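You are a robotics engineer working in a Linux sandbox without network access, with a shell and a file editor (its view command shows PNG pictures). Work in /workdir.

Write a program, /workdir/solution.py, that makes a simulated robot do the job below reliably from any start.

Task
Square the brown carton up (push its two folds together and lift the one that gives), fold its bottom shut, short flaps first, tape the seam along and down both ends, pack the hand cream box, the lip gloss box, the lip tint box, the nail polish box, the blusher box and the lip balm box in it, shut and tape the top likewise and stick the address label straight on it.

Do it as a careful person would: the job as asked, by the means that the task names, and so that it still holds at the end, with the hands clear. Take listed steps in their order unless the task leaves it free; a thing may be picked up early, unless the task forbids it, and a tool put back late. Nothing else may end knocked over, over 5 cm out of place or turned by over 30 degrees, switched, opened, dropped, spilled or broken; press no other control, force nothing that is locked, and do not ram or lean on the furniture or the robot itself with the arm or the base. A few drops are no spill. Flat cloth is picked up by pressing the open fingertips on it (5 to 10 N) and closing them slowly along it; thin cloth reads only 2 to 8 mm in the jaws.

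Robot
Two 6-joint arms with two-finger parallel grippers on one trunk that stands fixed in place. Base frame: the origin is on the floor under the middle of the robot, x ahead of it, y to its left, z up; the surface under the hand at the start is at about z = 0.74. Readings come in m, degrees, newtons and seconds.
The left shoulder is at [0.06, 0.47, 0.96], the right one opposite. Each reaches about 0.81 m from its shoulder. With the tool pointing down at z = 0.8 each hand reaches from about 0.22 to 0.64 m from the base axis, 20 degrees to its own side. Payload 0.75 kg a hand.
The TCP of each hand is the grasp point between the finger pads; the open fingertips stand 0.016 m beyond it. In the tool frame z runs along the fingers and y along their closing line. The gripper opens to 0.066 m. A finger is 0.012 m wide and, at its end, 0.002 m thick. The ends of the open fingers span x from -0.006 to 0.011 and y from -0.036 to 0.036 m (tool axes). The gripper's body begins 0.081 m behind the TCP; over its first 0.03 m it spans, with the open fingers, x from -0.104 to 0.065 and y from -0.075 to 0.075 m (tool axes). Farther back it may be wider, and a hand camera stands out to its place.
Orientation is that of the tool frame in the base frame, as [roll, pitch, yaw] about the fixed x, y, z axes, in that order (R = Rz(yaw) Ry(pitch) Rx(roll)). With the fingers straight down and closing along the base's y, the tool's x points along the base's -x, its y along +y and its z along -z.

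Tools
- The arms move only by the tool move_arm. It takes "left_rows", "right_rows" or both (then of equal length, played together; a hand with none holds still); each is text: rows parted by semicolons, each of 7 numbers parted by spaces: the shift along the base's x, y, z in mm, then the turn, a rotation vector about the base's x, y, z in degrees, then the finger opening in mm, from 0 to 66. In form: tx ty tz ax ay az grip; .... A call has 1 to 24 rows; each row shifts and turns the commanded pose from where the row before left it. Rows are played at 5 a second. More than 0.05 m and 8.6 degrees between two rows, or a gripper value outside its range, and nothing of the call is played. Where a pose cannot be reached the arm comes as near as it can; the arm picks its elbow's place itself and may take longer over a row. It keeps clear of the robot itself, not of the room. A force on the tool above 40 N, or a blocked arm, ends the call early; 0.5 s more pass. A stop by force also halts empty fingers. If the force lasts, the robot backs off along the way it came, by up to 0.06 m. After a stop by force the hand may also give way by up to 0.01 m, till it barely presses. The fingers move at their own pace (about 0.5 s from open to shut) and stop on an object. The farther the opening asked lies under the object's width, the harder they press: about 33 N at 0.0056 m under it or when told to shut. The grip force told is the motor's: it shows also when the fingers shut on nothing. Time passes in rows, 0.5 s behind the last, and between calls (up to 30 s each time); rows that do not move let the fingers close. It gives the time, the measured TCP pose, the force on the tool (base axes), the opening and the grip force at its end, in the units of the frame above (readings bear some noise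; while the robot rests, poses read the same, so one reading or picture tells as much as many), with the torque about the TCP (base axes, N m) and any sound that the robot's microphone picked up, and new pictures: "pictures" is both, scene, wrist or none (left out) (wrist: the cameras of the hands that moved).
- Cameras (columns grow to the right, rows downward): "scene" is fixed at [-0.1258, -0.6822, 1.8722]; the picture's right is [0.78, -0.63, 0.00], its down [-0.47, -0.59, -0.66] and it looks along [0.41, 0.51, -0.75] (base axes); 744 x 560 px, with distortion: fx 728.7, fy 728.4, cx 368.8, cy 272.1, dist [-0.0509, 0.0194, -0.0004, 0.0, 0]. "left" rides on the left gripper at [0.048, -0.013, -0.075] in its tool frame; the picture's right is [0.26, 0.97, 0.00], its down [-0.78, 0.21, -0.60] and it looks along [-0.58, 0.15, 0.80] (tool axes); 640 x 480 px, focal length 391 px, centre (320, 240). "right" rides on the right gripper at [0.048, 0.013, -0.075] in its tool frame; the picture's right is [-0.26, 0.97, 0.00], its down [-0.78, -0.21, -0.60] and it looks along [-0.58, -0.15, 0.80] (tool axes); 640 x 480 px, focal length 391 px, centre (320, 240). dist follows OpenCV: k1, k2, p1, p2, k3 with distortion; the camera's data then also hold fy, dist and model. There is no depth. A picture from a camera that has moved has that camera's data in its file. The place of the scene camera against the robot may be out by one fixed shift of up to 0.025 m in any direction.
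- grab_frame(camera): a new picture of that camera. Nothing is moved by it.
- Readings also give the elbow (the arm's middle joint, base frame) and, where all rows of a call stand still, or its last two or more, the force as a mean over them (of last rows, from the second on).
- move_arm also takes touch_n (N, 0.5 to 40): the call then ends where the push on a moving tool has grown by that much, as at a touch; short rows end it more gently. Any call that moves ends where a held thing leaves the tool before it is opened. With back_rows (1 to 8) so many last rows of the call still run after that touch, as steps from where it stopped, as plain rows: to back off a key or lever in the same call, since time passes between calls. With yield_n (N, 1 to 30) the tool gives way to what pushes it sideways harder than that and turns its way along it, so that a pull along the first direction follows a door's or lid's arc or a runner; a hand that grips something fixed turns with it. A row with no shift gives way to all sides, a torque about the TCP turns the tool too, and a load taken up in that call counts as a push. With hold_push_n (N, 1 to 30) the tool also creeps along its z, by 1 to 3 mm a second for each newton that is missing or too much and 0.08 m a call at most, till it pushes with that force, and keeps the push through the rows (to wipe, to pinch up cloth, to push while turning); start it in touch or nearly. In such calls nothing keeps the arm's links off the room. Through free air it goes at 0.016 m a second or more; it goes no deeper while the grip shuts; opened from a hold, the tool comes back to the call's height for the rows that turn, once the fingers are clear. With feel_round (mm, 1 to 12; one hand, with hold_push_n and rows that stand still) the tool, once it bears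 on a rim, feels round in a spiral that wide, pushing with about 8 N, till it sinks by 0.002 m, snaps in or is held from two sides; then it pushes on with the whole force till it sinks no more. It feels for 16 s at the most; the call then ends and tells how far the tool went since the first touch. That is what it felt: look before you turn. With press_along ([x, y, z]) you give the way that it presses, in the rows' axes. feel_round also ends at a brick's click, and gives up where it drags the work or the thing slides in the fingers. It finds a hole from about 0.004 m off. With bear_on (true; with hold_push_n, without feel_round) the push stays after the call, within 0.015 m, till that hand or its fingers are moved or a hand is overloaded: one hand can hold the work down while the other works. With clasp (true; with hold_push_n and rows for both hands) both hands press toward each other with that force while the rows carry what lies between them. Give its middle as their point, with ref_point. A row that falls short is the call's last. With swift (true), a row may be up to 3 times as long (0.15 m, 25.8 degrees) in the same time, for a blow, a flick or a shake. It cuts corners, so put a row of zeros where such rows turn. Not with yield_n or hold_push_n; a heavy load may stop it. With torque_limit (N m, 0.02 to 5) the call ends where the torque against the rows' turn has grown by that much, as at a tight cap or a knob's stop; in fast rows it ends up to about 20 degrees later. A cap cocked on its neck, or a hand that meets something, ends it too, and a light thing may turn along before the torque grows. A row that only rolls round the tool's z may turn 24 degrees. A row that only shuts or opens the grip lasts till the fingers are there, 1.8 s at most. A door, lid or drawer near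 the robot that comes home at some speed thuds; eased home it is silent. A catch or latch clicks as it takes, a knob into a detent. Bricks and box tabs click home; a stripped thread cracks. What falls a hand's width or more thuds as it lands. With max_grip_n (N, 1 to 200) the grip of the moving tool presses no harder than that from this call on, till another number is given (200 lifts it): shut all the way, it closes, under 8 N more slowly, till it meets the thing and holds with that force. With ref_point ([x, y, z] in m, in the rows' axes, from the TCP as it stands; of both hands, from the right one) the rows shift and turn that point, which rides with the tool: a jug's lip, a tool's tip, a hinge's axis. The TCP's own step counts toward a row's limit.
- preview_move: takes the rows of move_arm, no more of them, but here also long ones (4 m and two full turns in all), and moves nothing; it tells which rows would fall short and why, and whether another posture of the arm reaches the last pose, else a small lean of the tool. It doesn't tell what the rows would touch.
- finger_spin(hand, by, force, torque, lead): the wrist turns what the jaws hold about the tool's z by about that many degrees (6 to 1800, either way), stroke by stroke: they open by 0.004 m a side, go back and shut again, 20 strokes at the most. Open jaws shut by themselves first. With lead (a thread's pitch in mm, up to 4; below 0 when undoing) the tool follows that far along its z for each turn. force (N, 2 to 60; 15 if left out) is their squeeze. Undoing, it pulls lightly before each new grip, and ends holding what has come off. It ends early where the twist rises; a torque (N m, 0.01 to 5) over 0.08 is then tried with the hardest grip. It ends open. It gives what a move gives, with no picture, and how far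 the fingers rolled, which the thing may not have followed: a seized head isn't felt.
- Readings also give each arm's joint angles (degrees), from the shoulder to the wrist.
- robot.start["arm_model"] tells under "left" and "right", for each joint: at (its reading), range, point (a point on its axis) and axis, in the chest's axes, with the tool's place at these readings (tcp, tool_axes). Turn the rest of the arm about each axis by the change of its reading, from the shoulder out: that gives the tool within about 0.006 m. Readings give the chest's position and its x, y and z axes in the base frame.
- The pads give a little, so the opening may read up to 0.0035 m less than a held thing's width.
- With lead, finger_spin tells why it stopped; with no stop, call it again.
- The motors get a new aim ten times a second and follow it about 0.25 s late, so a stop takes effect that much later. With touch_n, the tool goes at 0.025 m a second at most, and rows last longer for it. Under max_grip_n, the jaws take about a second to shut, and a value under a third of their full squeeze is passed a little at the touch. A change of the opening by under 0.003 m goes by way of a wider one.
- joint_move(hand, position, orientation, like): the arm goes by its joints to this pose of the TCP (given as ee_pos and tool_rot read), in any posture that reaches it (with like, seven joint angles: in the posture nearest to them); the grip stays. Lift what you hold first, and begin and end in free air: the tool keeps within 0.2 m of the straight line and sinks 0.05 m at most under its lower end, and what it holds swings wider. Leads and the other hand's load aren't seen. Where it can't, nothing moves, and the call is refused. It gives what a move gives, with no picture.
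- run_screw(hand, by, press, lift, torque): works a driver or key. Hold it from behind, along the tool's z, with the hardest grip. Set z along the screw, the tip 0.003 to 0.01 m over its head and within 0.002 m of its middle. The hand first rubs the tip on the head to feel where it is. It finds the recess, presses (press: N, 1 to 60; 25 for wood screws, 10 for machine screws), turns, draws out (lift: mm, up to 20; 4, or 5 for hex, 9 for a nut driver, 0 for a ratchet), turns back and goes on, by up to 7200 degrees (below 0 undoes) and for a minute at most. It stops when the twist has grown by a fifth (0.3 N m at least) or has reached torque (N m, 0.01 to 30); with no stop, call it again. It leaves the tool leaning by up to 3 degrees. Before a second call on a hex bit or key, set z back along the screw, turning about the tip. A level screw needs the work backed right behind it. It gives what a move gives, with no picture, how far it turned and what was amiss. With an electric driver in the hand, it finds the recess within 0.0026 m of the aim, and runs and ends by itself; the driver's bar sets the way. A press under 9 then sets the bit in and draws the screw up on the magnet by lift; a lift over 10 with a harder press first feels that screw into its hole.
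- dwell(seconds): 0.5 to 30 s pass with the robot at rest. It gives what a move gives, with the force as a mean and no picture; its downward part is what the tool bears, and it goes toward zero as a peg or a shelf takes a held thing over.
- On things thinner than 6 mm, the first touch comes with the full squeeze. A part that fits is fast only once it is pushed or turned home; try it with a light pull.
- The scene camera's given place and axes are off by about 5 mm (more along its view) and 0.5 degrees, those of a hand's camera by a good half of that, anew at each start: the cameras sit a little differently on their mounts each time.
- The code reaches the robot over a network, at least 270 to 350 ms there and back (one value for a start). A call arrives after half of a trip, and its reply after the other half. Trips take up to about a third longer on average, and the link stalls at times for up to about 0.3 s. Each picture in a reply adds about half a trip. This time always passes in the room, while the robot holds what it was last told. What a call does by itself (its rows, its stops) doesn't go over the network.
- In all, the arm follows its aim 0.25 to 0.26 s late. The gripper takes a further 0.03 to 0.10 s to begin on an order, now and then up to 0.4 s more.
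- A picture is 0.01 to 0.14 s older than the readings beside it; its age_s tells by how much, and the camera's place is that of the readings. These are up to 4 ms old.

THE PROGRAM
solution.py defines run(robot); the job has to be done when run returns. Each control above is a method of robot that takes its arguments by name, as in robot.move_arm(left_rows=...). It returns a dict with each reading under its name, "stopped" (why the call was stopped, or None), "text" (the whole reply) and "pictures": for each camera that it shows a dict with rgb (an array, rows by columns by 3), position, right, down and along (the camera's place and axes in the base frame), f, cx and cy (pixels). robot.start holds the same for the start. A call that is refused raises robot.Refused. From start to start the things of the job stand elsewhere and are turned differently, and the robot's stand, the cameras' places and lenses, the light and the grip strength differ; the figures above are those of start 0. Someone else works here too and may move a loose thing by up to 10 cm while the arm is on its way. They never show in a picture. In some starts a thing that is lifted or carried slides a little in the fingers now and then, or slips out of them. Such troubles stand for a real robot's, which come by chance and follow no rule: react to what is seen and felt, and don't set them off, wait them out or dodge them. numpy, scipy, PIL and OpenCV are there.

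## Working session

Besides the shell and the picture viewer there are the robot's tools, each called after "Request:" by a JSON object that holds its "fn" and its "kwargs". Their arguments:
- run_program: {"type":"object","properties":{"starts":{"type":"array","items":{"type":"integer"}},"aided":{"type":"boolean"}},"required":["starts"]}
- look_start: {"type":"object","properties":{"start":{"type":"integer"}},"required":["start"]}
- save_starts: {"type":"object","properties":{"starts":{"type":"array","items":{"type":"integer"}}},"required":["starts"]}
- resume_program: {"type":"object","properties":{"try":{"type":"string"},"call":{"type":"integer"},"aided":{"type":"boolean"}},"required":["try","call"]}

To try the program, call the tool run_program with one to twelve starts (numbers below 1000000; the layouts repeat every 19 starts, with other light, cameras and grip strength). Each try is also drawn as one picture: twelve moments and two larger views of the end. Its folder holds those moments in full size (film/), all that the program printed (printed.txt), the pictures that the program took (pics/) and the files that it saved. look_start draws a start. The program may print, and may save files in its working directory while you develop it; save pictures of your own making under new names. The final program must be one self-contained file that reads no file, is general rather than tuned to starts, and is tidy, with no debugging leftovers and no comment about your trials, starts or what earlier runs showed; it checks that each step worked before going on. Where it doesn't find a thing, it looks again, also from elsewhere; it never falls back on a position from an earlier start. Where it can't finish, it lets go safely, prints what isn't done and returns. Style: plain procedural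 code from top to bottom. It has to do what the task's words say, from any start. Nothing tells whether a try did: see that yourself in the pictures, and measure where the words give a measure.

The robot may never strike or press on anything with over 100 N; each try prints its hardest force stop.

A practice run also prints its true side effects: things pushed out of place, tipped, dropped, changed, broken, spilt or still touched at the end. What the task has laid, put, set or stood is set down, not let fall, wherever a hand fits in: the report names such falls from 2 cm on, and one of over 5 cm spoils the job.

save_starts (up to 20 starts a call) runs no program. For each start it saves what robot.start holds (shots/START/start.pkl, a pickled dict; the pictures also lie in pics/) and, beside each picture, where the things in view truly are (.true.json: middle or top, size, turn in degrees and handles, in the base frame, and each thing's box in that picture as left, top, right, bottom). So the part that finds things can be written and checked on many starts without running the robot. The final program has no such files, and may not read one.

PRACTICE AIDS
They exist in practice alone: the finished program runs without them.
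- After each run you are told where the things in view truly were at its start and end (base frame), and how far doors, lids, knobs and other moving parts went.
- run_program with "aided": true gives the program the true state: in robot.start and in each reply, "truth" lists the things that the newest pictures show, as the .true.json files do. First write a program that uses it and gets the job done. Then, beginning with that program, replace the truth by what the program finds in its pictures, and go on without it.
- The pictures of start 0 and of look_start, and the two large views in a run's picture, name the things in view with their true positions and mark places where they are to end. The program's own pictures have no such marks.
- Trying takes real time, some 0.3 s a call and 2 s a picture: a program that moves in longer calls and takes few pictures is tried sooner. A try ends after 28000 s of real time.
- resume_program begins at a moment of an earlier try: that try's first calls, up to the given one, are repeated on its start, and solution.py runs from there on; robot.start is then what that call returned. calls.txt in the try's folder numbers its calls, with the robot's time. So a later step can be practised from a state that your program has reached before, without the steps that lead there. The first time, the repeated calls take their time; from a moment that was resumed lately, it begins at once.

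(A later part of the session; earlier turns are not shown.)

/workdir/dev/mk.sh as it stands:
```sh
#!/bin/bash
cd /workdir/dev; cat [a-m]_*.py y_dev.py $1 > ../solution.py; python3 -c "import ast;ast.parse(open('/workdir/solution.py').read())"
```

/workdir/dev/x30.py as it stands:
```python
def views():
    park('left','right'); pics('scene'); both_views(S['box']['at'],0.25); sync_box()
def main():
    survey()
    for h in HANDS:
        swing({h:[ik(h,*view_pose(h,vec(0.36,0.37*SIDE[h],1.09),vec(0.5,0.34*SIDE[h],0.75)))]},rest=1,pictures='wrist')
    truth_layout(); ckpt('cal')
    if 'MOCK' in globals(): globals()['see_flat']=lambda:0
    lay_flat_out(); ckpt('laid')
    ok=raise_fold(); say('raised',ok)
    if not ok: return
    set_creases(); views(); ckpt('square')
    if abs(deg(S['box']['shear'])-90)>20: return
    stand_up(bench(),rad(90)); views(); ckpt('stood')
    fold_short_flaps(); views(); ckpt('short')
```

```bash
cd /workdir/dev; cat h_square.py i_tape.py j_pack.py y_dev.py
```

```text
# ---------------------------------------------------------------- squaring the carton

def room_for(points, radius=0.0):
    """How far points on the table are from the trays, the card and the robot's stand."""
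    balls = np.column_stack([points[:, :2], np.full(len(points), TABLE + 0.006), np.full(len(points), radius)])
    flat = [(c * (1, 1, 0) + (TABLE + 0.006) * EZ, a, h + EZ) for c, a, h in S["things"].values()]
    return min(gap_to_boxes(balls, joined(flat)), points[:, 0].min() - 0.2)


def rim(middle, yaw, half):
    """Points round a rectangle on the table."""
    grid = [(a, b) for a in np.linspace(-1, 1, 7) for b in np.linspace(-1, 1, 7) if max(abs(a), abs(b)) == 1]
    return middle[:2] + (np.array(grid) * half) @ rot_z(yaw)[:2, :2].T


def flat_middle(place):
    return vec(*place[:2], TABLE) + 0.07 * heading(place[2])


def flat_room(middle, yaw):
    """The room that the flat carton and the fingers at its folds have."""
    folds = [rim(middle + s * heading(yaw), yaw, (0.001, 0.04)) for s in (-0.205, 0.2)]
    roll = norm((middle + 0.17 * heading(yaw) - S["gun"][0] - S["gun"][1] @ ROLL)[:2]) - 0.125
    return min(room_for(rim(middle, yaw, (0.17, 0.12))), room_for(np.vstack(folds)), roll, 0.015)


def drag_flat(middle, yaw):
    """Press on the flat carton with both hands and slide it to a place."""
    start, angle = flat_middle(S["flat"]), wrap(yaw - S["flat"][2])
    count = 1 + int(abs(angle) / rad(18))
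    candidates = []
    for first in rad(90) - angle / 2 + rad([0, -12, 12]):
        reach = 0.135 if abs(np.cos(first - S["flat"][2])) > 0.7 else 0.095
        candidates.append({})
        for h in HANDS:
            R = tool(-EZ - 0.3 * SIDE[h] * EY, x=-SIDE[h] * EY)
            way = [tip_pose(start + t * (middle - start) + SIDE[h] * reach * heading(first + t * angle) + 0.007 * EZ, R)
                   for t in np.linspace(0, 1, count + 1)]
            candidates[-1][h] = [shifted(way[0], 0.04 * EZ)] + way + [shifted(way[-1], 0.06 * EZ)]
    paths = best_of(candidates, opening=0.0, leave_out=("carton",))
    enter(paths, {h: 0.0 for h in HANDS})
    for k in range(1, count + 2):
        S["push"] = {h: -4.5 * EZ + (k > 1) * 2.0 * unit(paths[h][k][0] - paths[h][k - 1][0]) for h in HANDS}
        move({h: [paths[h][k]] for h in HANDS}, 0.06, rest=1 if k in (1, count + 1) else 0); st()
    relax()
    move({h: paths[h][-1:] for h in HANDS}, 0.08)
    S["flat"] = vec(*(middle - 0.07 * heading(yaw))[:2], yaw)


def lay_flat_out():
    """Slide the flat carton to where it has room, with the fold that gives on the right."""
    places = [(vec(x, y, TABLE), rad(yaw)) for x in (0.39, 0.41, 0.43, 0.45) for y in np.arange(-0.15, 0.12, 0.005)
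              for yaw in (-100, -90, -80)]
    middle, yaw = max(places, key=lambda p: flat_room(*p) - 0.03 * norm(p[0][:2] - (0.42, 0)) - 0.02 * abs(p[1] + np.pi / 2))
    for _ in range(4):
        now = flat_middle(S["flat"])
        say('flat',now,deg(S['flat'][2]),'room',flat_room(now, S["flat"][2]),'goal',middle,deg(yaw),flat_room(middle,yaw))
        if (flat_room(now, S["flat"][2]) > flat_room(middle, yaw) - 0.01 and abs(now[0] - 0.42) < 0.04
                and norm(now - middle) < 0.05 and abs(wrap(S["flat"][2] + np.pi / 2)) < rad(14)):
            return
        drag_flat(middle, yaw)
        see_flat()


def at_fold(hand, along, up, tilt):
    """Open fingertips facing a fold, by their place along the flat carton and their height."""
    X = heading(S["flat"][2])
    R = tool(X * SIDE[hand] * np.sin(rad(tilt)) - EZ * np.cos(rad(tilt)), x=X * SIDE[hand])
    return tip_pose(vec(*S["flat"][:2], TABLE) + X * along + EZ * up, R, (0.008, 0, TIP))


def raise_fold():
    """Push the two folds together and lift the right one until the walls stand. False if it got away."""
    X = heading(S["flat"][2])
    ends = {"left": -LONG / 2, "right": LONG / 2 + SHORT}

    def off(h):
        return where(h)[0] - aim(h)[0]

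    def beside(up):
        return {h: [at_fold(h, ends[h] - SIDE[h] * 0.014, up, 20)] for h in HANDS}

    enter(beside(0.05), {h: 0.066 for h in HANDS})
    move(beside(0.016), 0.06, rest=1)
    move(beside(-0.003), 0.02, rest=2); st()
    floor = {h: off(h)[2] - 0.0064 for h in HANDS}
    move({"left": beside(floor["left"] + 0.004)["left"], "right": beside(floor["right"] + 0.0095)["right"]}, 0.02, rest=1); st()
    for angle, tilt, force in ((2.4, 20, 3), (2.4, 20, 7), (7, 20, 9), (15, 20, 7), (25, 20, 6), (35, 22, 5),
                               (45, 28, 4), (55, 34, 4), (65, 40, 4), (76, 42, 3.5)):
        S["push"] = {"left": force * X, "right": -force * X - (5 if angle > 70 else 0) * EZ}
        height = floor["right"] + BOARD + SHORT * np.sin(rad(angle))
        move({"left": [at_fold("left", ends["left"], floor["left"] + 0.003, 20 + angle / 15)],
              "right": [at_fold("right", LONG / 2 + SHORT * np.cos(rad(angle)), height, tilt)]}, 0.04, rest=2 * (angle < 10)); st()
        if off("left") @ X - off("right") @ X > 0.025:
            return False
    S["flat"][:2] += (off("left") @ X * X)[:2]
    S["floor"] = floor
    return True


def on_top_wall(angle, above=0.0):
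    """Open fingertips on the upper wall of the lying carton, when its side walls stand at an angle."""
    X = heading(S["flat"][2])
    along, up = 0.03 + SHORT * np.cos(rad(angle)), 2 * BOARD + SHORT * np.sin(rad(angle)) + above
    return tip_pose(vec(*S["flat"][:2], TABLE + S["floor"]["left"]) + X * along + EZ * up, tool(0.15 * X - EZ, x=X))


def set_creases():
    """Hand the upper wall over to the left hand and bend the creases past square, so that they stay."""
    X = heading(S["flat"][2])
    S["push"] = {"left": np.zeros(3), "right": -3.5 * X - 10 * EZ}
    move({"left": [shifted(aim("left"), -0.01 * X)], "right": [aim("right")]}, 0.02); st()
    move({"left": [at_fold("left", -0.125, 0.06, 20), at_fold("left", -0.15, 0.19, 9)]}, 0.12); st()
    S["push"]["right"] = -2.5 * X - 10 * EZ
    move({"right": [at_fold("right", LONG / 2 + SHORT * np.cos(rad(a)),
                            S["floor"]["right"] + BOARD + SHORT * np.sin(rad(a)), 45) for a in (82, 88)]}, 0.03); st()
    move({"left": [on_top_wall(90, 0.04), on_top_wall(90, 0.01)]}, 0.1)
    S["push"]["left"] = -2 * X - 10 * EZ
    move({"left": [on_top_wall(90)]}, 0.03, rest=1); st()
    S["push"]["right"] = np.zeros(3)
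    move({"right": [shifted(aim("right"), 0.06 * X + 0.03 * EZ)]}, 0.08); st()
    S["push"]["left"] = -1 * X - 8 * EZ
    move({"left": [on_top_wall(a) for a in (100, 110, 120, 130, 137)]}, 0.04); st()
    call("dwell", seconds=8)
    relax()
    move({"left": [on_top_wall(a, 0.002) for a in (125, 112, 100)] + [on_top_wall(92, 0.01), on_top_wall(92, 0.05)]}, 0.05); st()
    S["box"] = dict(at=vec(*S["flat"][:2], TABLE + BOARD + SHORT / 2), R=rot_z(S["flat"][2]), shear=np.pi / 2, flaps=np.zeros(8))


def bench():
    """The place between the trays where the carton stands to be folded and packed."""
    places = [vec(0.385, y, TABLE) for y in np.arange(-0.04, 0.08, 0.005)]
    return max(places, key=lambda p: min(room_for(rim(p, np.pi / 2, OUTER[[0, 2]])), 0.075)
               + min(room_for(rim(p, np.pi / 2, OUTER[[0, 2]])), 0.02) - 0.7 * abs(p[1] - 0.025))


# ---------------------------------------------------------------- the tape gun

# In the gun's axes: x from the handle to the roller, z from the side plate to the roll.
ROLLER, ROLL, HANDLE = vec(0.1415, -0.0505, 0), vec(0.037, 0.0085, 0), vec(-0.040, -0.017, 0)
ROLLER_RADIUS, GUN_WEIGHT = 0.012, 4.5
GUN_BALLS = np.array([[*ROLLER[:2], 0.012, 0.02], [*ROLLER[:2], -0.012, 0.02], [*ROLL, 0.06], [0.105, -0.03, 0, 0.03],
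                      [-0.14, -0.017, 0, 0.022], [-0.1, -0.017, 0, 0.022]])


def gun_blocks(at, axes):
    """Boxes round the handle, the roll and the head of the gun as it lies."""
    parts = (((-0.088, -0.017, 0), (0.065, 0.016, 0.016)), (ROLL, (0.054, 0.054, 0.03)), ((0.115, -0.03, 0), (0.04, 0.035, 0.03)))
    return joined([block(at + axes @ centre, bearing(axes[:, 0]), half) for centre, half in parts])


def gun_hold(pitch):
    """The tool's pose in the gun's axes, when the gun has swung down between the fingertips by an angle."""
    R = tool(vec(np.sin(pitch), 0, -np.cos(pitch)), x=EX)
    return tip_pose(HANDLE - 0.012 * EZ, R, (0.003, 0, TIP - 0.003))


def hold_gun(hold):
    S["hold"] = hold
    S["held"]["right"] = np.column_stack([(GUN_BALLS[:, :3] - hold[0]) @ hold[1], GUN_BALLS[:, 3]])


def gun_way(at, axes):
    """The right hand's way from the gun's handle up to where the gun hangs beside the carton."""
    hold, up = gun_hold(rad(8)), vec(0.38, -0.26, 1.06)
    grasp = at + axes @ hold[0], axes @ hold[1]
    return ([grasp, shifted(grasp, 0.06 * EZ + 0.01 * axes[:, 0]), shifted(grasp, 0.15 * EZ + 0.04 * axes[:, 0]),
             (up, grasp[1])] + [(up, tool(-EZ, x=heading(rad(a)))) for a in (-60, -140)])


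def take_gun():
    """Lift the gun by its handle; its head swings down until the handle rests on the gripper."""
    way = gun_way(*S["gun"])
    enter({"right": [shifted(way[0], 0.09 * EZ)]}, {"right": 0.05})
    move({"right": way[:1]}, 0.06, rest=1)
    set_grip("right", 0)
    del S["things"]["gun"]
    S["push"]["right"] = GUN_WEIGHT * EZ
    move({"right": way[1:3]}, 0.06)
    hold_gun(gun_hold(rad(50)))
    move({"right": way[3:]}, 0.12)


def put_gun_back():
    """Set the gun's head down first, and lower the handle until it lies on its side."""
    way = gun_way(*S["gun"])
    move({"right": way[:1:-1]}, 0.12, rest=1)
    trim("right")
    pics('scene')
    move({"right": way[1:2]}, 0.05); pics('scene'); truth_hold(); sh('right')
    relax()
    move({"right": way[:1]}, 0.04, rest=1); pics('scene'); truth_hold(); sh('right')
    set_grip("right", 0.05)
    S["held"]["right"], S["things"]["gun"] = np.zeros((0, 4)), gun_blocks(*S["gun"])
    move({"right": [shifted(way[0], 0.09 * EZ)]}, 0.08)


def gun_pose(roller, seam, lean, hold=None):
    """The tool's pose for a place of the roller, with the handle leaning along the way it is drawn."""
    hold = hold or S["hold"]
    x, y = -EZ * np.cos(lean) - seam * np.sin(lean), EZ * np.sin(lean) - seam * np.cos(lean)
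    axes = np.column_stack([x, y, np.cross(x, y)])
    return roller + axes @ (hold[0] - ROLLER), axes @ hold[1]


def lid(box):
    """The middle of the shut flaps' upper face, the direction of the seam, and the one across it to the far side."""
    seam = long_axis(box)
    return box["at"] + EZ * (DEEP + BOARD) / 2, seam, np.cross(seam, EZ)


def straddle(box, along, lean):
    """The left hand's way down on both long flaps, one finger on each."""
    top, seam, _ = lid(box)
    R = tool(-EZ * np.cos(lean) - seam * np.sin(lean), x=seam)
    return [tip_pose(top + seam * along + EZ * up, R, (0.008, 0, TIP)) for up in (0.075, 0.03, 0.0)]


def beside_seam(box):
    """The left hand's way down on the far flap alone, leaning away from the gun's way."""
    top, seam, far = lid(box)
    R = tool(-EZ * np.cos(rad(50)) - unit(far + 0.1 * seam) * np.sin(rad(50)), x=0.3 * seam - far)
    point = top + 0.06 * far + 0.02 * seam
    return [tip_pose(point + by, R, (-0.002, 0, TIP)) for by in (0.035 * EZ + 0.05 * seam + 0.02 * far, 0.02 * EZ, 0)]


def roll(along, up, lean, forward=0.0, down=0.0, speed=0.03, **options):
    """Take the roller to a place by the seam, pushing as told. Returns how far it is off, along and up."""
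    top, seam, _ = lid(S["box"])
    S["push"]["right"] = forward * seam + (GUN_WEIGHT - down) * EZ
    if not move({"right": [gun_pose(top + seam * along + EZ * up, seam, rad(lean))]}, speed, **options):
        raise Unfinished("the tape gun was held up")
    (p, R), (p0, R0) = where("right"), aim("right")
    arm = (ROLLER - S["hold"][0]) @ S["hold"][1]
    miss = p + R @ arm - p0 - R0 @ arm
    say('roll %.3f %.3f %d'%(along,up,lean),'#%d'%N[0],'miss',(1000*vec(miss@seam,miss@np.cross(seam,EZ),miss[2])).round(1),'w',width('right')); truth_hold()
    return miss @ seam, miss[2]


# ---------------------------------------------------------------- packing

# Size (width, length, height), place along the carton, height of what it lies on, lean of the hand there.
# The tall boxes lie near the middle, where the short flaps can be pushed down past them.
GOODS = {"hand cream box": (vec(0.038, 0.110, 0.034), -0.024, 0.0, 0),
         "lip gloss box": (vec(0.026, 0.110, 0.026), -0.072, 0.0, 22),
         "lip tint box": (vec(0.028, 0.100, 0.028), 0.072, 0.0, 22),
         "nail polish box": (vec(0.034, 0.078, 0.034), 0.025, 0.0, 0),
         "blusher box": (vec(0.054, 0.060, 0.024), 0.0, 0.032, 0),
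         "lip balm box": (vec(0.026, 0.078, 0.026), 0.0, 0.056, 0)}
FLOOR = TABLE + 0.0065


def packing_path(name, at, yaw, tilt, flip):
    """The left hand's way down to a box on the tray, up again, and down to its place in the carton."""
    size, along, under, lean = GOODS[name]
    box, length = S["box"], flip * heading(yaw) * np.sign(np.cos(yaw) + 0.6 * np.sin(-yaw))
    seam = long_axis(box)
    across = flip * np.cross(seam, EZ)
    down = -EZ * np.cos(tilt) + flip * length * np.sin(tilt)
    grasp = tip_pose(at + EZ * (size[2] / 2 - 0.014), tool(down, x=-length))
    edge = box["at"] * (1, 1, 0) + seam * (along - np.sign(along) * size[0] / 2) + EZ * (FLOOR + under + 0.005)
    slant = turn(np.cross(EZ, -seam) * np.sign(along) * rad(lean))
    middle = edge + slant @ (seam * np.sign(along) * size[0] / 2 + EZ * size[2] / 2)
    R = slant @ rot_z(wrap(bearing(across) - bearing(length)))
    put = middle + R @ (grasp[0] - at), R @ grasp[1]
    over = shifted(put, 0.06 * slant[:, 2])
    return ([shifted(grasp, -0.07 * down), grasp, shifted(grasp, 0.07 * EZ)],
            [shifted(over, (0.95 - over[0][2]) * EZ), over, put])


def pack(name):
    size = GOODS[name][0]
    at, yaw = S["goods"][name]
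    opening = min(0.066, size[0] + 0.022)
    options = [packing_path(name, at, yaw, rad(tilt), flip) for tilt in (0, 7, 14, 21) for flip in (1, -1)]
    merits = [min(merit({"left": path}) for path in pair) for pair in options]; say(name,np.round(merits,3))
    pick, put = next((pair for pair, m in zip(options, merits) if m > 0.006), options[int(np.argmax(merits))])
    enter({"left": pick}, {"left": opening})
    move({"left": pick[1:2]}, 0.06, rest=1)
    set_grip("left", 0)
    del S["things"][name]
    move({"left": pick[2:]}, 0.08)
    S["held"]["left"] = np.array([[x, 0, 0.018, 0.024] for x in (-0.035, 0, 0.035)])
    enter({"left": put})
    move({"left": put[1:2]}, 0.08)
    move({"left": put[2:]}, 0.04, rest=1); st(); gd(name)
    set_grip("left", min(0.066, size[0] + 0.008))
    S["held"]["left"] = np.zeros((0, 4))
    move({"left": put[1::-1]}, 0.08); gd(name)

# ================= dev harness
import pickle, json, os, time, glob, traceback
np.set_printoptions(precision=4, suppress=True, linewidth=220)
LOG=[]; N=[0]
_call=call
def call(name, **a):
    r=_call(name, **a); N[0]+=1
    for t in r.get('truth') or []: S.setdefault('seen',{})[t['name']]=t
    LOG.append(dict(n=N[0],name=name,args=a,r={k:v for k,v in r.items() if k!='pictures'},pics={c:{k:v for k,v in p.items() if k!='rgb'} for c,p in (r.get('pictures') or {}).items()},
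        q=dict(S['q']),command=dict(S['command']),drag=dict(S['drag']),offset=dict(S['offset']),mount=dict(S['mount']),S=pickle.dumps({k:v for k,v in S.items() if k not in('robot','reply')})))
    for c,p in (r.get('pictures') or {}).items(): cv2.imwrite('p%03d_%s.png'%(N[0],c),np.ascontiguousarray(p['rgb'][...,::-1]))
    odd=[l for l in r['text'].split('\n') if not l.startswith(('left_','right_','time_s','chest','taken','stops so far','left joints','right joints','pictures')) and l.strip()]
    if odd: say('[%d]'%N[0],' | '.join(odd)[:260])
    return r
OUT=[]
def say(*a):
    with open('out.txt','a') as f: f.write(' '.join(str(v) for v in a)+'\n')
print=say
def ckpt(name):
    st={k:v for k,v in S.items() if k not in('robot','reply')}
    pickle.dump((N[0],st),open('ck_%s.pkl'%name,'wb')); say('CKPT',name,'call',N[0],'t',S['reply']['time_s'])
def load(robot,path):
    n,st=pickle.load(open(path,'rb')); S.clear(); S.update(st); S['robot']=robot; S['reply']=robot.start; N[0]=n; S.setdefault('push',{h:np.zeros(3) for h in HANDS})
def T(name):
    for t in S['reply'].get('truth') or []:
        if t['name']==name: return t
SEEN={}
def tr(tag=''):
    o=[]
    for t in S['reply'].get('truth') or []:
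        n=t['name']
        if n=='brown carton': o.insert(0,'carton %s yaw %s tilt %s'%(t['centre'],t['yaw'],t['tilt']))
        elif 'now' in t: o.append(''.join(w[0] if w not in('back','bottom') else w[:2] for w in n.split()[2:])+'=%.0f'%t['now'])
    say('   T',tag,'#%d'%N[0],' '.join(o[:1]+sorted(o[1:])))
def sh(h,tag=''):
    p,R=where(h); a=aim(h)
    say(tag,'#%d'%N[0],h[0],'t',S['reply']['time_s'],'p',p.round(3),'err',((p-a[0])*1000).round(1),deg(turn_of(R@a[1].T)).round(1),'F',S['reply'][h+'_ft_force'],S['reply'][h+'_torque'],'w',width(h))
def wall():
    for n in('right','left'):
        w=T('brown carton %s wall'%n)
        if w: return w['now']
    w=T('brown carton back wall'); return 180-w['now'] if w else None
def pics(*cs):
    for c in cs: call('grab_frame',camera=c)
def watchdog():
    import threading
    def watch():
        n,t=N[0],time.process_time()
        while True:
            time.sleep(2)
            if N[0]!=n: n,t=N[0],time.process_time()
            if time.process_time()-t>150 or N[0]>2500: say('WATCHDOG'); pickle.dump(LOG,open('log.pkl','wb')); os._exit(3)
    threading.Thread(target=watch,daemon=True).start()
def run(robot):
    watchdog()
    try:
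        if robot.start['time_s']==0: begin(robot)
        else:
            d=glob.glob('/workdir/runs/%s*'%RESUME[0])[0]
            if isinstance(RESUME[1],str): load(robot,d+'/ck_%s.pkl'%RESUME[1])
            else:
                e=[e for e in pickle.load(open(d+'/log.pkl','rb')) if e['n']==RESUME[1]][0]
                S.clear(); S.update(pickle.loads(e['S'])); S['robot']=robot; S['reply']={**e['r'],**robot.start}; N[0]=e['n']
                if e['r']['stopped']: take_stop(HANDS)
        S.setdefault('unsure',set(HANDS)); S.setdefault('things',{}); S.setdefault('held',{h:np.zeros((0,4)) for h in HANDS})
        main()
    except Exception: say(traceback.format_exc())
    finally:
        try: ckpt('end')
        finally: pickle.dump(LOG,open('log.pkl','wb'))
def tg(*names):
    for n in names:
        t=T(n); say('   ',n,t and {k:v for k,v in t.items() if k not in('name','box','size')})
def extra():
    known=('hand cream','lip ','nail','blusher','address','brown carton','label feeder','white','red tape gun')
    for t in S['reply'].get('truth') or []:
        if not t['name'].startswith(known): say('   X',{k:v for k,v in t.items() if k!='box'})
def gs(tag=''):
    t=T('red tape gun'); h='right'; p,R=where(h); a=aim(h); c=T('brown carton')
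    say(tag,'#%d'%N[0],'err',((p-a[0])*1000).round(1),deg(turn_of(R@a[1].T)).round(1),'F',S['reply'][h+'_ft_force'],'w',width(h),'gun',t and (t['centre'],t['yaw'],t['tilt']),'cart',c and (c['centre'],c['yaw'],c['tilt'])); extra()
NAMES=['front','right','back','left']
def truth_box(tag=''):
    off=S.get('off',vec(0.005,0.003,0))
    """carton state from the truth of the newest pictures"""
    old=S.get('tbox') or dict(shear=np.pi/2,flaps=np.zeros(8))
    fl=old['flaps'].copy(); w=wall(); shear=rad(w) if w else old['shear']
    items=[(0,T('brown carton'))]+[(k,T('brown carton %s wall'%NAMES[k])) for k in (1,2,3)]
    for e,end in enumerate(('bottom','top')):
        for k in range(4):
            t=T('brown carton %s %s flap'%(NAMES[k],end)); items.append((4+4*e+k,t))
            if t: fl[4*e+k]=rad(t['now'])
    b=dict(at=np.zeros(3),R=np.eye(3),shear=shear,flaps=fl); C,A,H=box_boards(b)
    P=[];Q=[]
    for k,t in items:
        if t:
            P.append(C[k]); Q.append(t['centre'])
            if k>=4: P.append(C[k]-A[k,1]*FLAP/2); Q.append(t['pivot'])
    if len(P)<3: say('   #%d'%N[0],tag,'no box'); return old
    P=np.array(P);Q=np.array(Q); R=Rotation.align_vectors(Q-Q.mean(0),P-P.mean(0))[0].as_matrix()
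    b['R']=R; b['at']=Q.mean(0)-R@P.mean(0)+off; S['tbox']=b
    say('   #%d'%N[0],tag,'box',ints(b['at']*1000),'X%.0f/%.0f'%(deg(bearing(R[:,0])),deg(np.arcsin(R[2,0]))),'Yz%.0f'%deg(np.arcsin(np.clip(R[2,1],-1,1))),'sh%.0f'%deg(shear),ints(deg(fl)))
    return b
def level(b):
    """snap the pose to rest on the table"""
    R=b['R']; k=np.abs(R[2]).argmax(); v=R[:,k]*np.sign(R[2,k]); a=np.cross(v,EZ)
    return dict(b,R=turn(a)@R)

def truth_things():
    for t in json.load(open('/workdir/dev/things11.json')):
        S['things'][t['name']]=block(vec(*t['centre'])+(0.005,0.003,0),rad(t['yaw']),np.array(t['size'])/2)
def why(paths,leave_out=('carton',),opening=None):
    boxes=surroundings(leave_out)
    for h,path in paths.items():
        for pose in path:
            q=solve(h,*pose)
            say('  why',h,pose[0].round(3),'z',pose[1][:,2].round(2),None if q is None else (deg(q).round().astype(int),'gap %.3f'%gap_to_boxes(balls_of(h,q,fingers=False),boxes)))
_best_of=best_of
def best_of(candidates,enough=0.02,**o):
    candidates=list(candidates)
    try: return _best_of(candidates,enough,**o)
    except Unfinished:
        for c in candidates[:int(os.environ.get('WHY',2))]: say('cand'); why(c,o.get('leave_out',()))
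        raise
_way_to=way_to
def way_to(hand,goal,beside,opening,**o):
    t=time.process_time(); w=_way_to(hand,goal,beside,opening,**o)
    if w is None or time.process_time()-t>1:
        g=lambda q:'%s box %.3f arm %.3f'%(deg(q).round().astype(int),gap_to_boxes(balls_of(hand,q,opening),surroundings()),gap_between(balls_of(hand,q,opening),beside))
        say('  way',hand,'NONE' if w is None else len(w),'%.1fs'%(time.process_time()-t),g(S['q'][hand]),'->',g(goal))
    return w
def truth_hold(apply=False):
    t=T('red tape gun')
    if not t or 'handles' not in t: say('   no gun truth'); return
    p,R=where('right'); off=S.get('off',vec(0.005,0.003,0)); c=vec(*t['centre'])+off; d=vec(*t['centre'])-t['handles'][0]
    Rg=Rotation.align_vectors([d/0.095,R[:,1]*np.sign(gun_hold(0)[1][1,1])],[vec(0.0935,0.0173,0)/0.095,EY],weights=[1,0.05])[0].as_matrix()
    hold=Rg.T@(p-c),Rg.T@R; z=hold[1][:,2]
    say('   hold gamma %.0f'%deg(np.arctan2(z[0],-z[2])),'tip',((hold[0]+hold[1]@vec(0.003,0,TIP-0.003))*1000).round(),'twist %.0f'%deg(hold[1][0,1]),'roller',(c+Rg@ROLLER).round(3),'tilt',t['tilt'])
    if apply and 'MOCK' not in globals(): hold_gun(hold)
def sync_box():
    b=level(truth_box())
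    if 'MOCK' not in globals(): S['box']=b
def gg(tag=''):
    h='right'; p,R=where(h); a=aim(h); top,seam,far=lid(S['box']); t=T('brown carton inside')
    e=(p-a[0])*1000
    say(tag,'#%d'%N[0],'err s/f/z',np.round([e@seam,e@far,e[2]],1),deg(turn_of(R@a[1].T)).round(1),'F',np.round([np.dot(S['reply'][h+'_ft_force'],v) for v in(seam,far,EZ)],1),'w',width(h)); extra()

def ints(v): return '['+' '.join('%.0f'%x for x in v)+']'
def st(): truth_box(tag=' '.join(h[0]+ints((where(h)[0]-aim(h)[0])*1000) for h in HANDS))
def gd(name):
    t=T(name); b=S['tbox']
    if t:
        d=vec(*t['centre'])+S.get('off',vec(0.005,0.003,0))-b['at']; s=long_axis(b)
        say('   ',name,ints(1000*vec(d@s,d@np.cross(s,EZ),t['foot_top_z'][0])),'yaw',t['yaw'],'tilt',t['tilt'],'w',width('left'))

def start_no(): return S['start']%19
def truth_layout():
    A=json.load(open('/workdir/dev/all_things.json'))
    lab=S['seen']['address label']['centre'] if 'address label' in S.get('seen',{}) else T('address label')['centre']
    k=min(A,key=lambda k:norm(vec(*A[k]['address label']['centre'])-lab)); A=A[k]; S['start']=int(k)
    c=S.get('seen',{}).get('brown carton')
    S['off']=vec(*(S['flat'][:2]-c['centre'][:2]),0) if c and 'MOCK' not in globals() else np.zeros(3)
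    say('layout',k,'off',ints(S['off']*1000),'yaw err',c and deg(wrap(S['flat'][2]-rad(c['yaw']))))
    pos=lambda n:vec(*A[n]['centre'])+S['off']
    S['goods']={n:(pos(n),rad(A[n]['yaw']+90)) for n in GOODS}
    for n in GOODS: S['things'][n]=block(pos(n),rad(A[n]['yaw']),GOODS[n][0]/2)
    S['things']['goods tray']=block(np.mean([pos(n) for n in GOODS],0)*(1,1,0)+0.746*EZ,rad(A['hand cream box']['yaw']),(0.115,0.15,0.007))
    R=rot_z(rad(A['address label']['yaw'])); l=pos('address label')*(1,1,0); a=rad(A['address label']['yaw'])
    S['things']['tool tray']=block(l+R@vec(-0.07,0.0445,0.746),a,(0.14,0.18,0.007))
    S['things']['feeder']=block(l+R@vec(0,0.009,0.783),a,(0.06,0.075,0.038))
    S['gun']=l+R@vec(-0.14,0.036,0.774),rot_z(a+np.pi/2); S['things']['gun']=gun_blocks(*S['gun']); S['label']=pos('address label'),a+np.pi/2
```

```bash
cd /workdir/dev; cat mock.py off.py last.sh x20.py x24.py x25.py x26.py x27.py x28.py x29.py
```

```text
"""kinematic mock: python3 mock.py <start> [ckpt.pkl]  runs ../solution.py in /tmp/mock"""
import sys,os,pickle,json,numpy as np,runpy,shutil
from scipy.spatial.transform import Rotation as Rot
os.makedirs('/tmp/mock',exist_ok=True); os.chdir('/tmp/mock')
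if os.path.exists('out.txt'): os.remove('out.txt')
G={}; exec(compile(open('/workdir/solution.py').read(),'/workdir/solution.py','exec'),G)
import glob
RES=G.get('RESUME') if len(sys.argv)<2 else None
if RES:
    d=glob.glob('/workdir/runs/%s*'%RES[0])[0]; sys.argv.append(str(int(d.split('start')[-1])%19))
st=pickle.load(open(f'/workdir/shots/{sys.argv[1]}/start.pkl','rb'))
class Refused(Exception): pass
class Mock:
    Refused=Refused
    def __init__(s):
        s.start=st; s.cmd={h:G['read_pose'](h,st) for h in G['HANDS']}; s.q={h:G['read_joints'](h,st) for h in G['HANDS']}; s.t=0; s.w={h:0.066 for h in s.q}
        s.truth=json.load(open(f'/workdir/shots/{sys.argv[1]}/pics/000_scene.true.json'))['things']; s.trace=[]
    def rep(s,pics=()):
        r={'stopped':None,'text':'','time_s':round(s.t,1),'truth':s.truth,'pictures':{c:st['pictures'][c] for c in pics}}
        for h in s.q:
            q=s.q[h]+G['sag'](h,s.q[h])-G['FRICTION']*G['S']['drag'][h]; p,R=G['fk'](h,q)
            r[h+'_ee_pos']=list(p); r[h+'_tool_rot']=list(Rot.from_matrix(R).as_euler('xyz',degrees=True)); r[h+'_joint angles']=list(np.insert(np.degrees(q*G['JOINT_SIGN'][h]),2,0))
            r[h+'_width']=s.w[h]; r[h+'_ft_force']=[0,0,0]; r[h+'_torque']=[0,0,0]; r[h+'_grip_force']=0
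        return r
    def move_arm(s,pictures=None,**a):
        hs=[h for h in s.q if h+'_rows' in a]; rows={h:[np.array(x.split(),float) for x in a[h+'_rows'].split(';')] for h in hs}
        assert len({len(v) for v in rows.values()})==1 and len(rows[hs[0]])<=24
        for k in range(len(rows[hs[0]])):
            for h in hs:
                v=rows[h][k]; assert 0<=v[6]<=66.001
                p,R=s.cmd[h]; s.cmd[h]=(p+v[:3]/1000,Rot.from_rotvec(v[3:6],degrees=True).as_matrix()@R); s.w[h]=v[6]/1000
                q=G['ik'](h,*s.cmd[h],slack=0.15)
                if q is None: G['say']('MOCK unreachable',h,s.cmd[h][0])
                else: s.q[h]=q
            s.t+=0.2; s.trace.append((G['N'][0]+1,dict(s.q),dict(s.w)))
        s.t+=0.9
        return s.rep({None:(),'scene':('scene',),'wrist':hs,'both':hs+['scene']}[pictures])
    def joint_move(s,hand,position,orientation,like):
        s.cmd[hand]=(np.array(position),Rot.from_euler('xyz',orientation,degrees=True).as_matrix()); s.q[hand]=G['solve'](hand,*s.cmd[hand]); s.t+=2.5
        return s.rep()
    def grab_frame(s,camera): return {'text':'','stopped':None,'pictures':{camera:st['pictures'][camera]},'truth':s.truth}
    def dwell(s,seconds): s.t+=seconds; return s.rep()
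m=Mock(); G['MOCK']=True
if RES:
    if isinstance(RES[1],str): ck=pickle.load(open(d+'/ck_%s.pkl'%RES[1],'rb'))[1]
    else:
        e=[e for e in pickle.load(open(d+'/log.pkl','rb')) if e['n']==RES[1]][0]; ck=pickle.loads(e['S']); m.truth=e['r'].get('truth') or m.truth
    m.w=dict(ck['grip']); m.cmd=dict(ck['command']); m.q={h:G['solve'](h,*m.cmd[h]) for h in m.q}; m.t=1
    G['S'].update(ck); m.start=m.rep()
else:
    t=[t for t in m.truth if t['name']=='brown carton'][0]; pl=np.array([*t['centre'][:2],np.radians(t['yaw'])])
    G['calibrate']=lambda shots,place:({},pl,[])
    G['search_flat']=lambda *a:(pl,100)
G['run'](m); pickle.dump(m.trace,open('trace.pkl','wb'))
print(''.join(l for l in open('out.txt') if not l.startswith(('   T',' #'))))
import pickle,json,time,sys,glob
for f in sorted(glob.glob("/workdir/dev/[a-m]_*.py")): exec(open(f).read())
np.set_printoptions(precision=4,suppress=True,linewidth=200)
class Fake:
    def __init__(s,st): s.start=st
def start(s):
    st=pickle.load(open(f'/workdir/shots/{s}/start.pkl','rb')); begin(Fake(st)); return st
def draw_boxes(shot,boxes,cam=None,col=(0,255,0),im=None):
    cam=cam or camera(shot); im=shot['rgb'].copy() if im is None else im
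    i,l,a=edge_samples(boxes[2],0.004); P=on_boxes(boxes,i,l); k=(first_hit(boxes,cam['at'],P)>0.995)&((P-cam['at'])@cam['axes'][:,2]>0.02)
    for u in project(cam,P[k]):
        x,y=int(round(u[0])),int(round(u[1]))
        if 0<=x<im.shape[1] and 0<=y<im.shape[0]: im[y,x]=col
    return im
def sheet(ims,cols=3,size=(640,480),out='/tmp/m.png'):
    ims=[cv2.resize(i,size,interpolation=cv2.INTER_AREA) for i in ims]
    while len(ims)%cols: ims.append(ims[0]*0)
    cv2.imwrite(out,np.vstack([np.hstack(ims[k:k+cols]) for k in range(0,len(ims),cols)])[...,::-1])
def load_run(run):
    """log entries by call number, with a function to rebuild shots"""
    d=glob.glob('/workdir/runs/%s*'%run)[0]; L={e['n']:e for e in pickle.load(open(d+'/log.pkl','rb'))}
    def shot(n,c):
        e=L[n]; S['offset']=e['offset']; S['mount']=e['mount']
        pic=dict(e['pics'][c],rgb=cv2.imread('%s/p%03d_%s.png'%(d,n,c))[...,::-1].copy())
        S['reply']=dict(e['r'],pictures={c:pic})
        return shot_of(c,S['reply'])
    return L,shot
#!/bin/bash
# print out.txt of the newest run and make a montage of its pictures: last.sh cols scale [glob]
d=$(ls -d /workdir/runs/* | tail -1); echo $d; cat $d/out.txt; python3 /workdir/dev/mont.py ${1:-3} ${2:-0.7} $(ls $d/${3:-p[0-9]*}.png)
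RESUME=('032_start11',128)
def main():
    sync_box()
    shove(vec(0.37,-0.005,0),rad(150),0.004)
    S['gun']=vec(0.467,-0.253,0.774),rot_z(rad(5.5))
    park('left')
    take_gun()
    pics('scene'); sync_box(); truth_hold()
    top,seam,far=lid(S['box']); way=straddle(S['box'],0.075,rad(35))
    move({'right':[gun_pose(top-seam*0.16-far*0.12+0.02*EZ,seam,0.1),gun_pose(top-seam*0.15-0.02*EZ,seam,0)]},0.12,rest=1); trim('right')
    enter({'left':way},{'left':0.066},pictures='both'); truth_hold(); sync_box()
    ckpt('ready')
    S['push']['left']=-5*EZ
    move({'left':way[1:2]},0.06); truth_box()
    S['push']['left']=-14*EZ
    move({'left':way[2:]},0.06,pictures='both'); truth_box(); sh('left'); truth_hold()
RESUME=('037_start11',186)
def main():
    top,seam,far=lid(S['box']); S['push']['left']=np.zeros(3)
    p,R=aim('left'); move({'left':[(p+0.06*EZ-0.04*R[:,2],R)]}); park('left')
    move({'right':[gun_pose(top+seam*0.12-far*0.03+EZ*0.05,seam,rad(15)),gun_pose(top-seam*0.05-far*0.12+EZ*0.05,seam,0.1)]},0.12)
    put_gun_back(); tg('red tape gun'); park('right'); pics('scene'); tg('red tape gun')
    look('right',top-seam*0.25+0.12*EZ-0.1*far,top-seam*0.1-0.04*EZ); park('right')
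    look('left',top+seam*0.22+0.10*EZ+0.08*far,top+seam*0.1-0.04*EZ)
    sync_box(); ckpt('taped')
    shove(vec(0.39,0.04,0),rad(90),0.004); pics('scene'); sync_box()
    tumble(vec(0.40,0.04,0)); pics('scene'); sync_box()
    tumble(vec(0.39,0.04,0)); pics('scene'); sync_box()
RESUME=('033_start11',149)
def main():
    truth_hold(True); box=S['box']; top,seam,far=lid(box); end=OUTER[0]+ROLLER_RADIUS
    up=-roll(-end-0.02,-0.05,-3,rest=1)[1]
    s=-end
    for f in (3,8,8): s=min(s+roll(s,-0.05+up,-3,f,rest=2)[0],-end+0.028)
    roll(s,-0.025+up,-3,8); roll(s,-0.003+up,-3,8); truth_box()
    s=-end+roll(-end,0.0+up,-3,2,rest=1)[0]
    roll(s,0.024+up,0); roll(s+end-0.08,0.024+up,0); pics('left')
    h=0.012; h+=roll(s+end-0.08,h,0,0,10,rest=1)[1]
    roll(-0.03,h,10,0,10)
    S['push']['left']=np.zeros(3); way=beside_seam(box)
    move({'left':[shifted(aim('left'),0.03*EZ+0.02*seam)]},0.08,pictures='both')
    move({'left':way[:2]},0.08,grip={'left':0})
    S['push']['left']=-16*EZ
    move({'left':way[2:]},0.04,rest=2)
    roll(0.04,h,25,0,10); roll(0.09,h,50,0,10); roll(0.112,h,60,0,10)
    roll(end,-0.002,60,0,2)
    s=end
    for f in (4,8,8): s=max(s+roll(s,-0.002,60,-f,rest=1)[0],end-0.028)
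    roll(s,-0.025,60,-8); roll(s,-0.05,60,-8); truth_box()
    roll(s,-0.05,46,-6); roll(s,-0.05,36,-6)
    roll(0.15,-0.05,36); roll(0.15,0.04,25)
    S['push']['left']=np.zeros(3)
    p,R=aim('left'); move({'left':[(p+0.06*EZ-0.04*R[:,2],R)]}); park('left')
    move({'right':[gun_pose(top-seam*0.0-far*0.15+EZ*0.06,seam,0.1)]},0.12)
    look('left',top+seam*0.22+0.10*EZ+0.08*far,top+seam*0.1-0.04*EZ)
    look('left',top-seam*0.16+0.12*EZ+0.2*far,top-seam*0.1-0.04*EZ); pics('scene'); truth_box()
RESUME=('038_start11',204)
def lt():
    t=T('address label'); top,seam,far=lid(S['box'])
    if t: d=vec(*t['centre'])+(0.005,0.003,0)-top; say('   label #%d'%N[0],'s/f/h',np.round([d@seam,d@far,d[2]],3),t['yaw'],t['tilt'],t['foot_top_z'],'w',width('right'))
def main():
    truth_things(); park('left'); box=S['box']; top,seam,far=lid(box)
    c=vec(0.441+0.005,-0.398+0.003,0.82); h=heading(rad(6))
    def pinch(point,h,beta,psi=rad(-40)):
        t=np.cos(beta)*h-np.sin(beta)*EZ; y=np.sin(beta)*h+np.cos(beta)*EZ
        return tip_pose(point,tool(t*np.cos(psi)+np.cross(EZ,h)*np.sin(psi),y=f*y))
    mid=top-0.015*far; f=1
    g=pinch(c-h*0.038,h,rad(40))
    P=[shifted(g,-0.04*h+0.03*EZ),shifted(g,-0.035*h),g,shifted(g,-0.02*h+0.02*EZ),shifted(g,-0.04*h+0.12*EZ),
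          pinch(mid-0.019*seam+0.13*EZ,seam,rad(25)),pinch(mid-0.019*seam+0.1*EZ,seam,rad(25)),pinch(mid-0.019*seam+0.06*EZ,seam,rad(25)),pinch(mid-0.029*seam+0.035*EZ,seam,rad(25)),pinch(mid-0.036*seam+0.012*EZ,seam,rad(25))]
    why({'right':P})
    enter({'right':P},{'right':0.03})
    move({'right':P[1:2]},0.05,rest=1); trim('right')
    move({'right':P[2:3]},0.04,rest=1)
    set_grip('right',0)
    move({'right':P[3:5]},0.04)
    t=np.cos(0.9)*h-np.sin(0.9)*EZ; S['held']['right']=np.array([[*((t*d+np.cross(EZ,h)*w)@g[1]+(0,0,TIP)),0.022] for d in (0.02,0.075) for w in (-0.02,0.02)])
    enter({'right':P[5:]}); move({'right':P[6:7]},0.1,rest=2)
    way=[shifted(p,-0.015*far) for p in straddle(box,0.04,rad(35))]
    enter({'left':[shifted(way[0],0.05*seam)]},{'left':0.05},pictures='both'); lt()
    for p in P[7:]: move({'right':[p]},0.03,rest=1); pics('left'); lt()
    move({'left':way[:2]},0.06); S['push']['left']=-8*EZ
    move({'left':way[2:]},0.04,rest=2,pictures='both'); lt()
    set_grip('right',0.012); lt()
    move({'right':[shifted(P[-1],-0.04*seam+0.008*EZ),shifted(P[-1],-0.09*seam+0.04*EZ)]},0.03,rest=1); pics('left','scene'); lt()
    for s in (0.012,-0.016,-0.045):
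        relax(); move({'left':[shifted(way[2],0.015*EZ+(s-0.03)*seam)]},0.06); S['push']['left']=-8*EZ
        move({'left':[shifted(way[2],(s-0.04)*seam)]},0.04,rest=2); lt()
    relax(); move({'left':way[:1]},0.06,pictures='both'); lt()
RESUME=('038_start11',213)
def main():
    truth_things(); S['things'].pop('white tool tray',0); sync_box()
    tumble(vec(0.39,0.04,0)); pics('scene'); sync_box()
    stand_up(vec(0.38,0.04,0),rad(90)); pics('scene'); sync_box(); ckpt('upright')
    spread_flaps(); park('left','right'); pics('scene'); sync_box(); ckpt('spread')
    S['goods']={t['name']:(vec(*t['centre'])+(0.005,0.003,0),rad(t['yaw']+90)) for t in json.load(open('/workdir/dev/things11.json')) if t['name'] in GOODS}
    for n in GOODS: pack(n)
    look('left',S['box']['at']+vec(-0.03,0.05,0.25),S['box']['at']); sync_box(); ckpt('packed')
    fold_short_flaps(); sync_box(); ckpt('short'); shove(vec(0.37,-0.005,0),rad(150)); sync_box(); fold_long_flaps(); sync_box()
RESUME=('042_start11',250)
def main():
    S['box']['flaps'][[5,7]]=rad(-65)
    spread_flaps(); say(aim('left')[1][:,2]); park('left','right'); pics('scene'); sync_box(); ckpt('spread')
RESUME=('043_start11',265)
def main():
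    sync_box(); S['box']['flaps'][4:]=rad([-73,-66,-75,-64])
    S['goods']={t['name']:(vec(*t['centre'])+(0.005,0.003,0),rad(t['yaw']+90)) for t in json.load(open('/workdir/dev/things11.json')) if t['name'] in GOODS}
    for n in GOODS: pack(n)
    look('left',S['box']['at']+vec(-0.03,0.05,0.25),S['box']['at']); sync_box(); ckpt('packed')
    fold_short_flaps(); sync_box(); ckpt('short'); shove(vec(0.37,-0.005,0),rad(150)); sync_box(); fold_long_flaps(); sync_box()
```

```bash
cd /workdir/dev; sed -i "s/if off(\"left\") @ X - off(\"right\") @ X > 0.025:/if off(\"left\") @ X - off(\"right\") @ X > 0.025 and 'MOCK' not in globals():/" h_square.py
sed -i "s/for pair, slants in list(zip(upper_flaps(S\[\"box\"\]), ((0,), (16, 20, 24, 28, 35))))\[int(os.environ.get('K',1)):\]:/for pair, slants in zip(upper_flaps(S[\"box\"]), ((0,), (16, 20, 24, 28, 35))):/" g_handle.py; tail -4 g_handle.py
./mk.sh x30.py; for s in 0 1 2 4 5 6 7 8 9 11 14 15 16 18; do echo "== $s"; timeout 100 python3 mock.py $s | grep -v "^   #" | tail -4 | cut -c1-200; done
```

```text
    """Bend all four upper flaps outward, to make room for the hand."""
    steps = [(angle, 0.058, 0) for angle in (20, 0, -30, -60, -90, -118)]
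    for pair, slants in zip(upper_flaps(S["box"]), ((0,), (16, 20, 24, 28, 35))):
        bend_pair(pair, steps, -1, slants, 8)
== 0
CKPT stood call 62 t 160.0
CKPT short call 77 t 200.1
CKPT end call 77 t 200.1

== 1
CKPT stood call 62 t 160.4
CKPT short call 77 t 200.5
CKPT end call 77 t 200.5

== 2
Unfinished: the left hand cannot reach [ 0.43 -0.    0.9 ]

CKPT end call 38 t 91.7

== 4
CKPT stood call 61 t 159.9
CKPT short call 76 t 200.0
CKPT end call 76 t 200.0

== 5
CKPT stood call 62 t 159.8
CKPT short call 77 t 199.9
CKPT end call 77 t 199.9

== 6
CKPT stood call 61 t 160.5
CKPT short call 76 t 201.4
CKPT end call 76 t 201.4

== 7
CKPT stood call 62 t 159.6
CKPT short call 77 t 199.7
CKPT end call 77 t 199.7

== 8
Unfinished: the left hand cannot reach [ 0.41 -0.07  0.9 ]

CKPT end call 38 t 91.9

== 9
Unfinished: the left hand cannot reach [ 0.41 -0.02  0.9 ]

CKPT end call 43 t 101.4

== 11
CKPT stood call 61 t 159.1
CKPT short call 76 t 199.2
CKPT end call 76 t 199.2

== 14
CKPT stood call 62 t 159.8
CKPT short call 77 t 199.9
CKPT end call 77 t 199.9

== 15
CKPT stood call 61 t 158.1
CKPT short call 76 t 198.2
CKPT end call 76 t 198.2

== 16
CKPT stood call 61 t 159.7
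CKPT short call 76 t 200.6
CKPT end call 76 t 200.6

== 18
CKPT stood call 61 t 158.5
CKPT short call 76 t 198.6
CKPT end call 76 t 198.6
```

```bash
cd /workdir/dev; sed -i "s/tool(0.15 \* X - EZ, x=X))/tool(0.5 * X - EZ, x=X))/" h_square.py
./mk.sh x30.py; for s in 0 2 8 9 16 18; do echo "== $s"; timeout 100 python3 mock.py $s | grep -v "^   #" | tail -4 | cut -c1-200; done
```

```text
== 0
CKPT stood call 62 t 160.0
CKPT short call 77 t 200.1
CKPT end call 77 t 200.1

== 2
CKPT stood call 61 t 158.3
CKPT short call 76 t 198.8
CKPT end call 76 t 198.8

== 8
CKPT stood call 61 t 158.5
CKPT short call 76 t 198.6
CKPT end call 76 t 198.6

== 9
CKPT stood call 66 t 168.0
CKPT short call 81 t 208.1
CKPT end call 81 t 208.1

== 16
CKPT stood call 61 t 159.7
CKPT short call 76 t 200.6
CKPT end call 76 t 200.6

== 18
CKPT stood call 61 t 158.5
CKPT short call 76 t 198.6
CKPT end call 76 t 198.6
```

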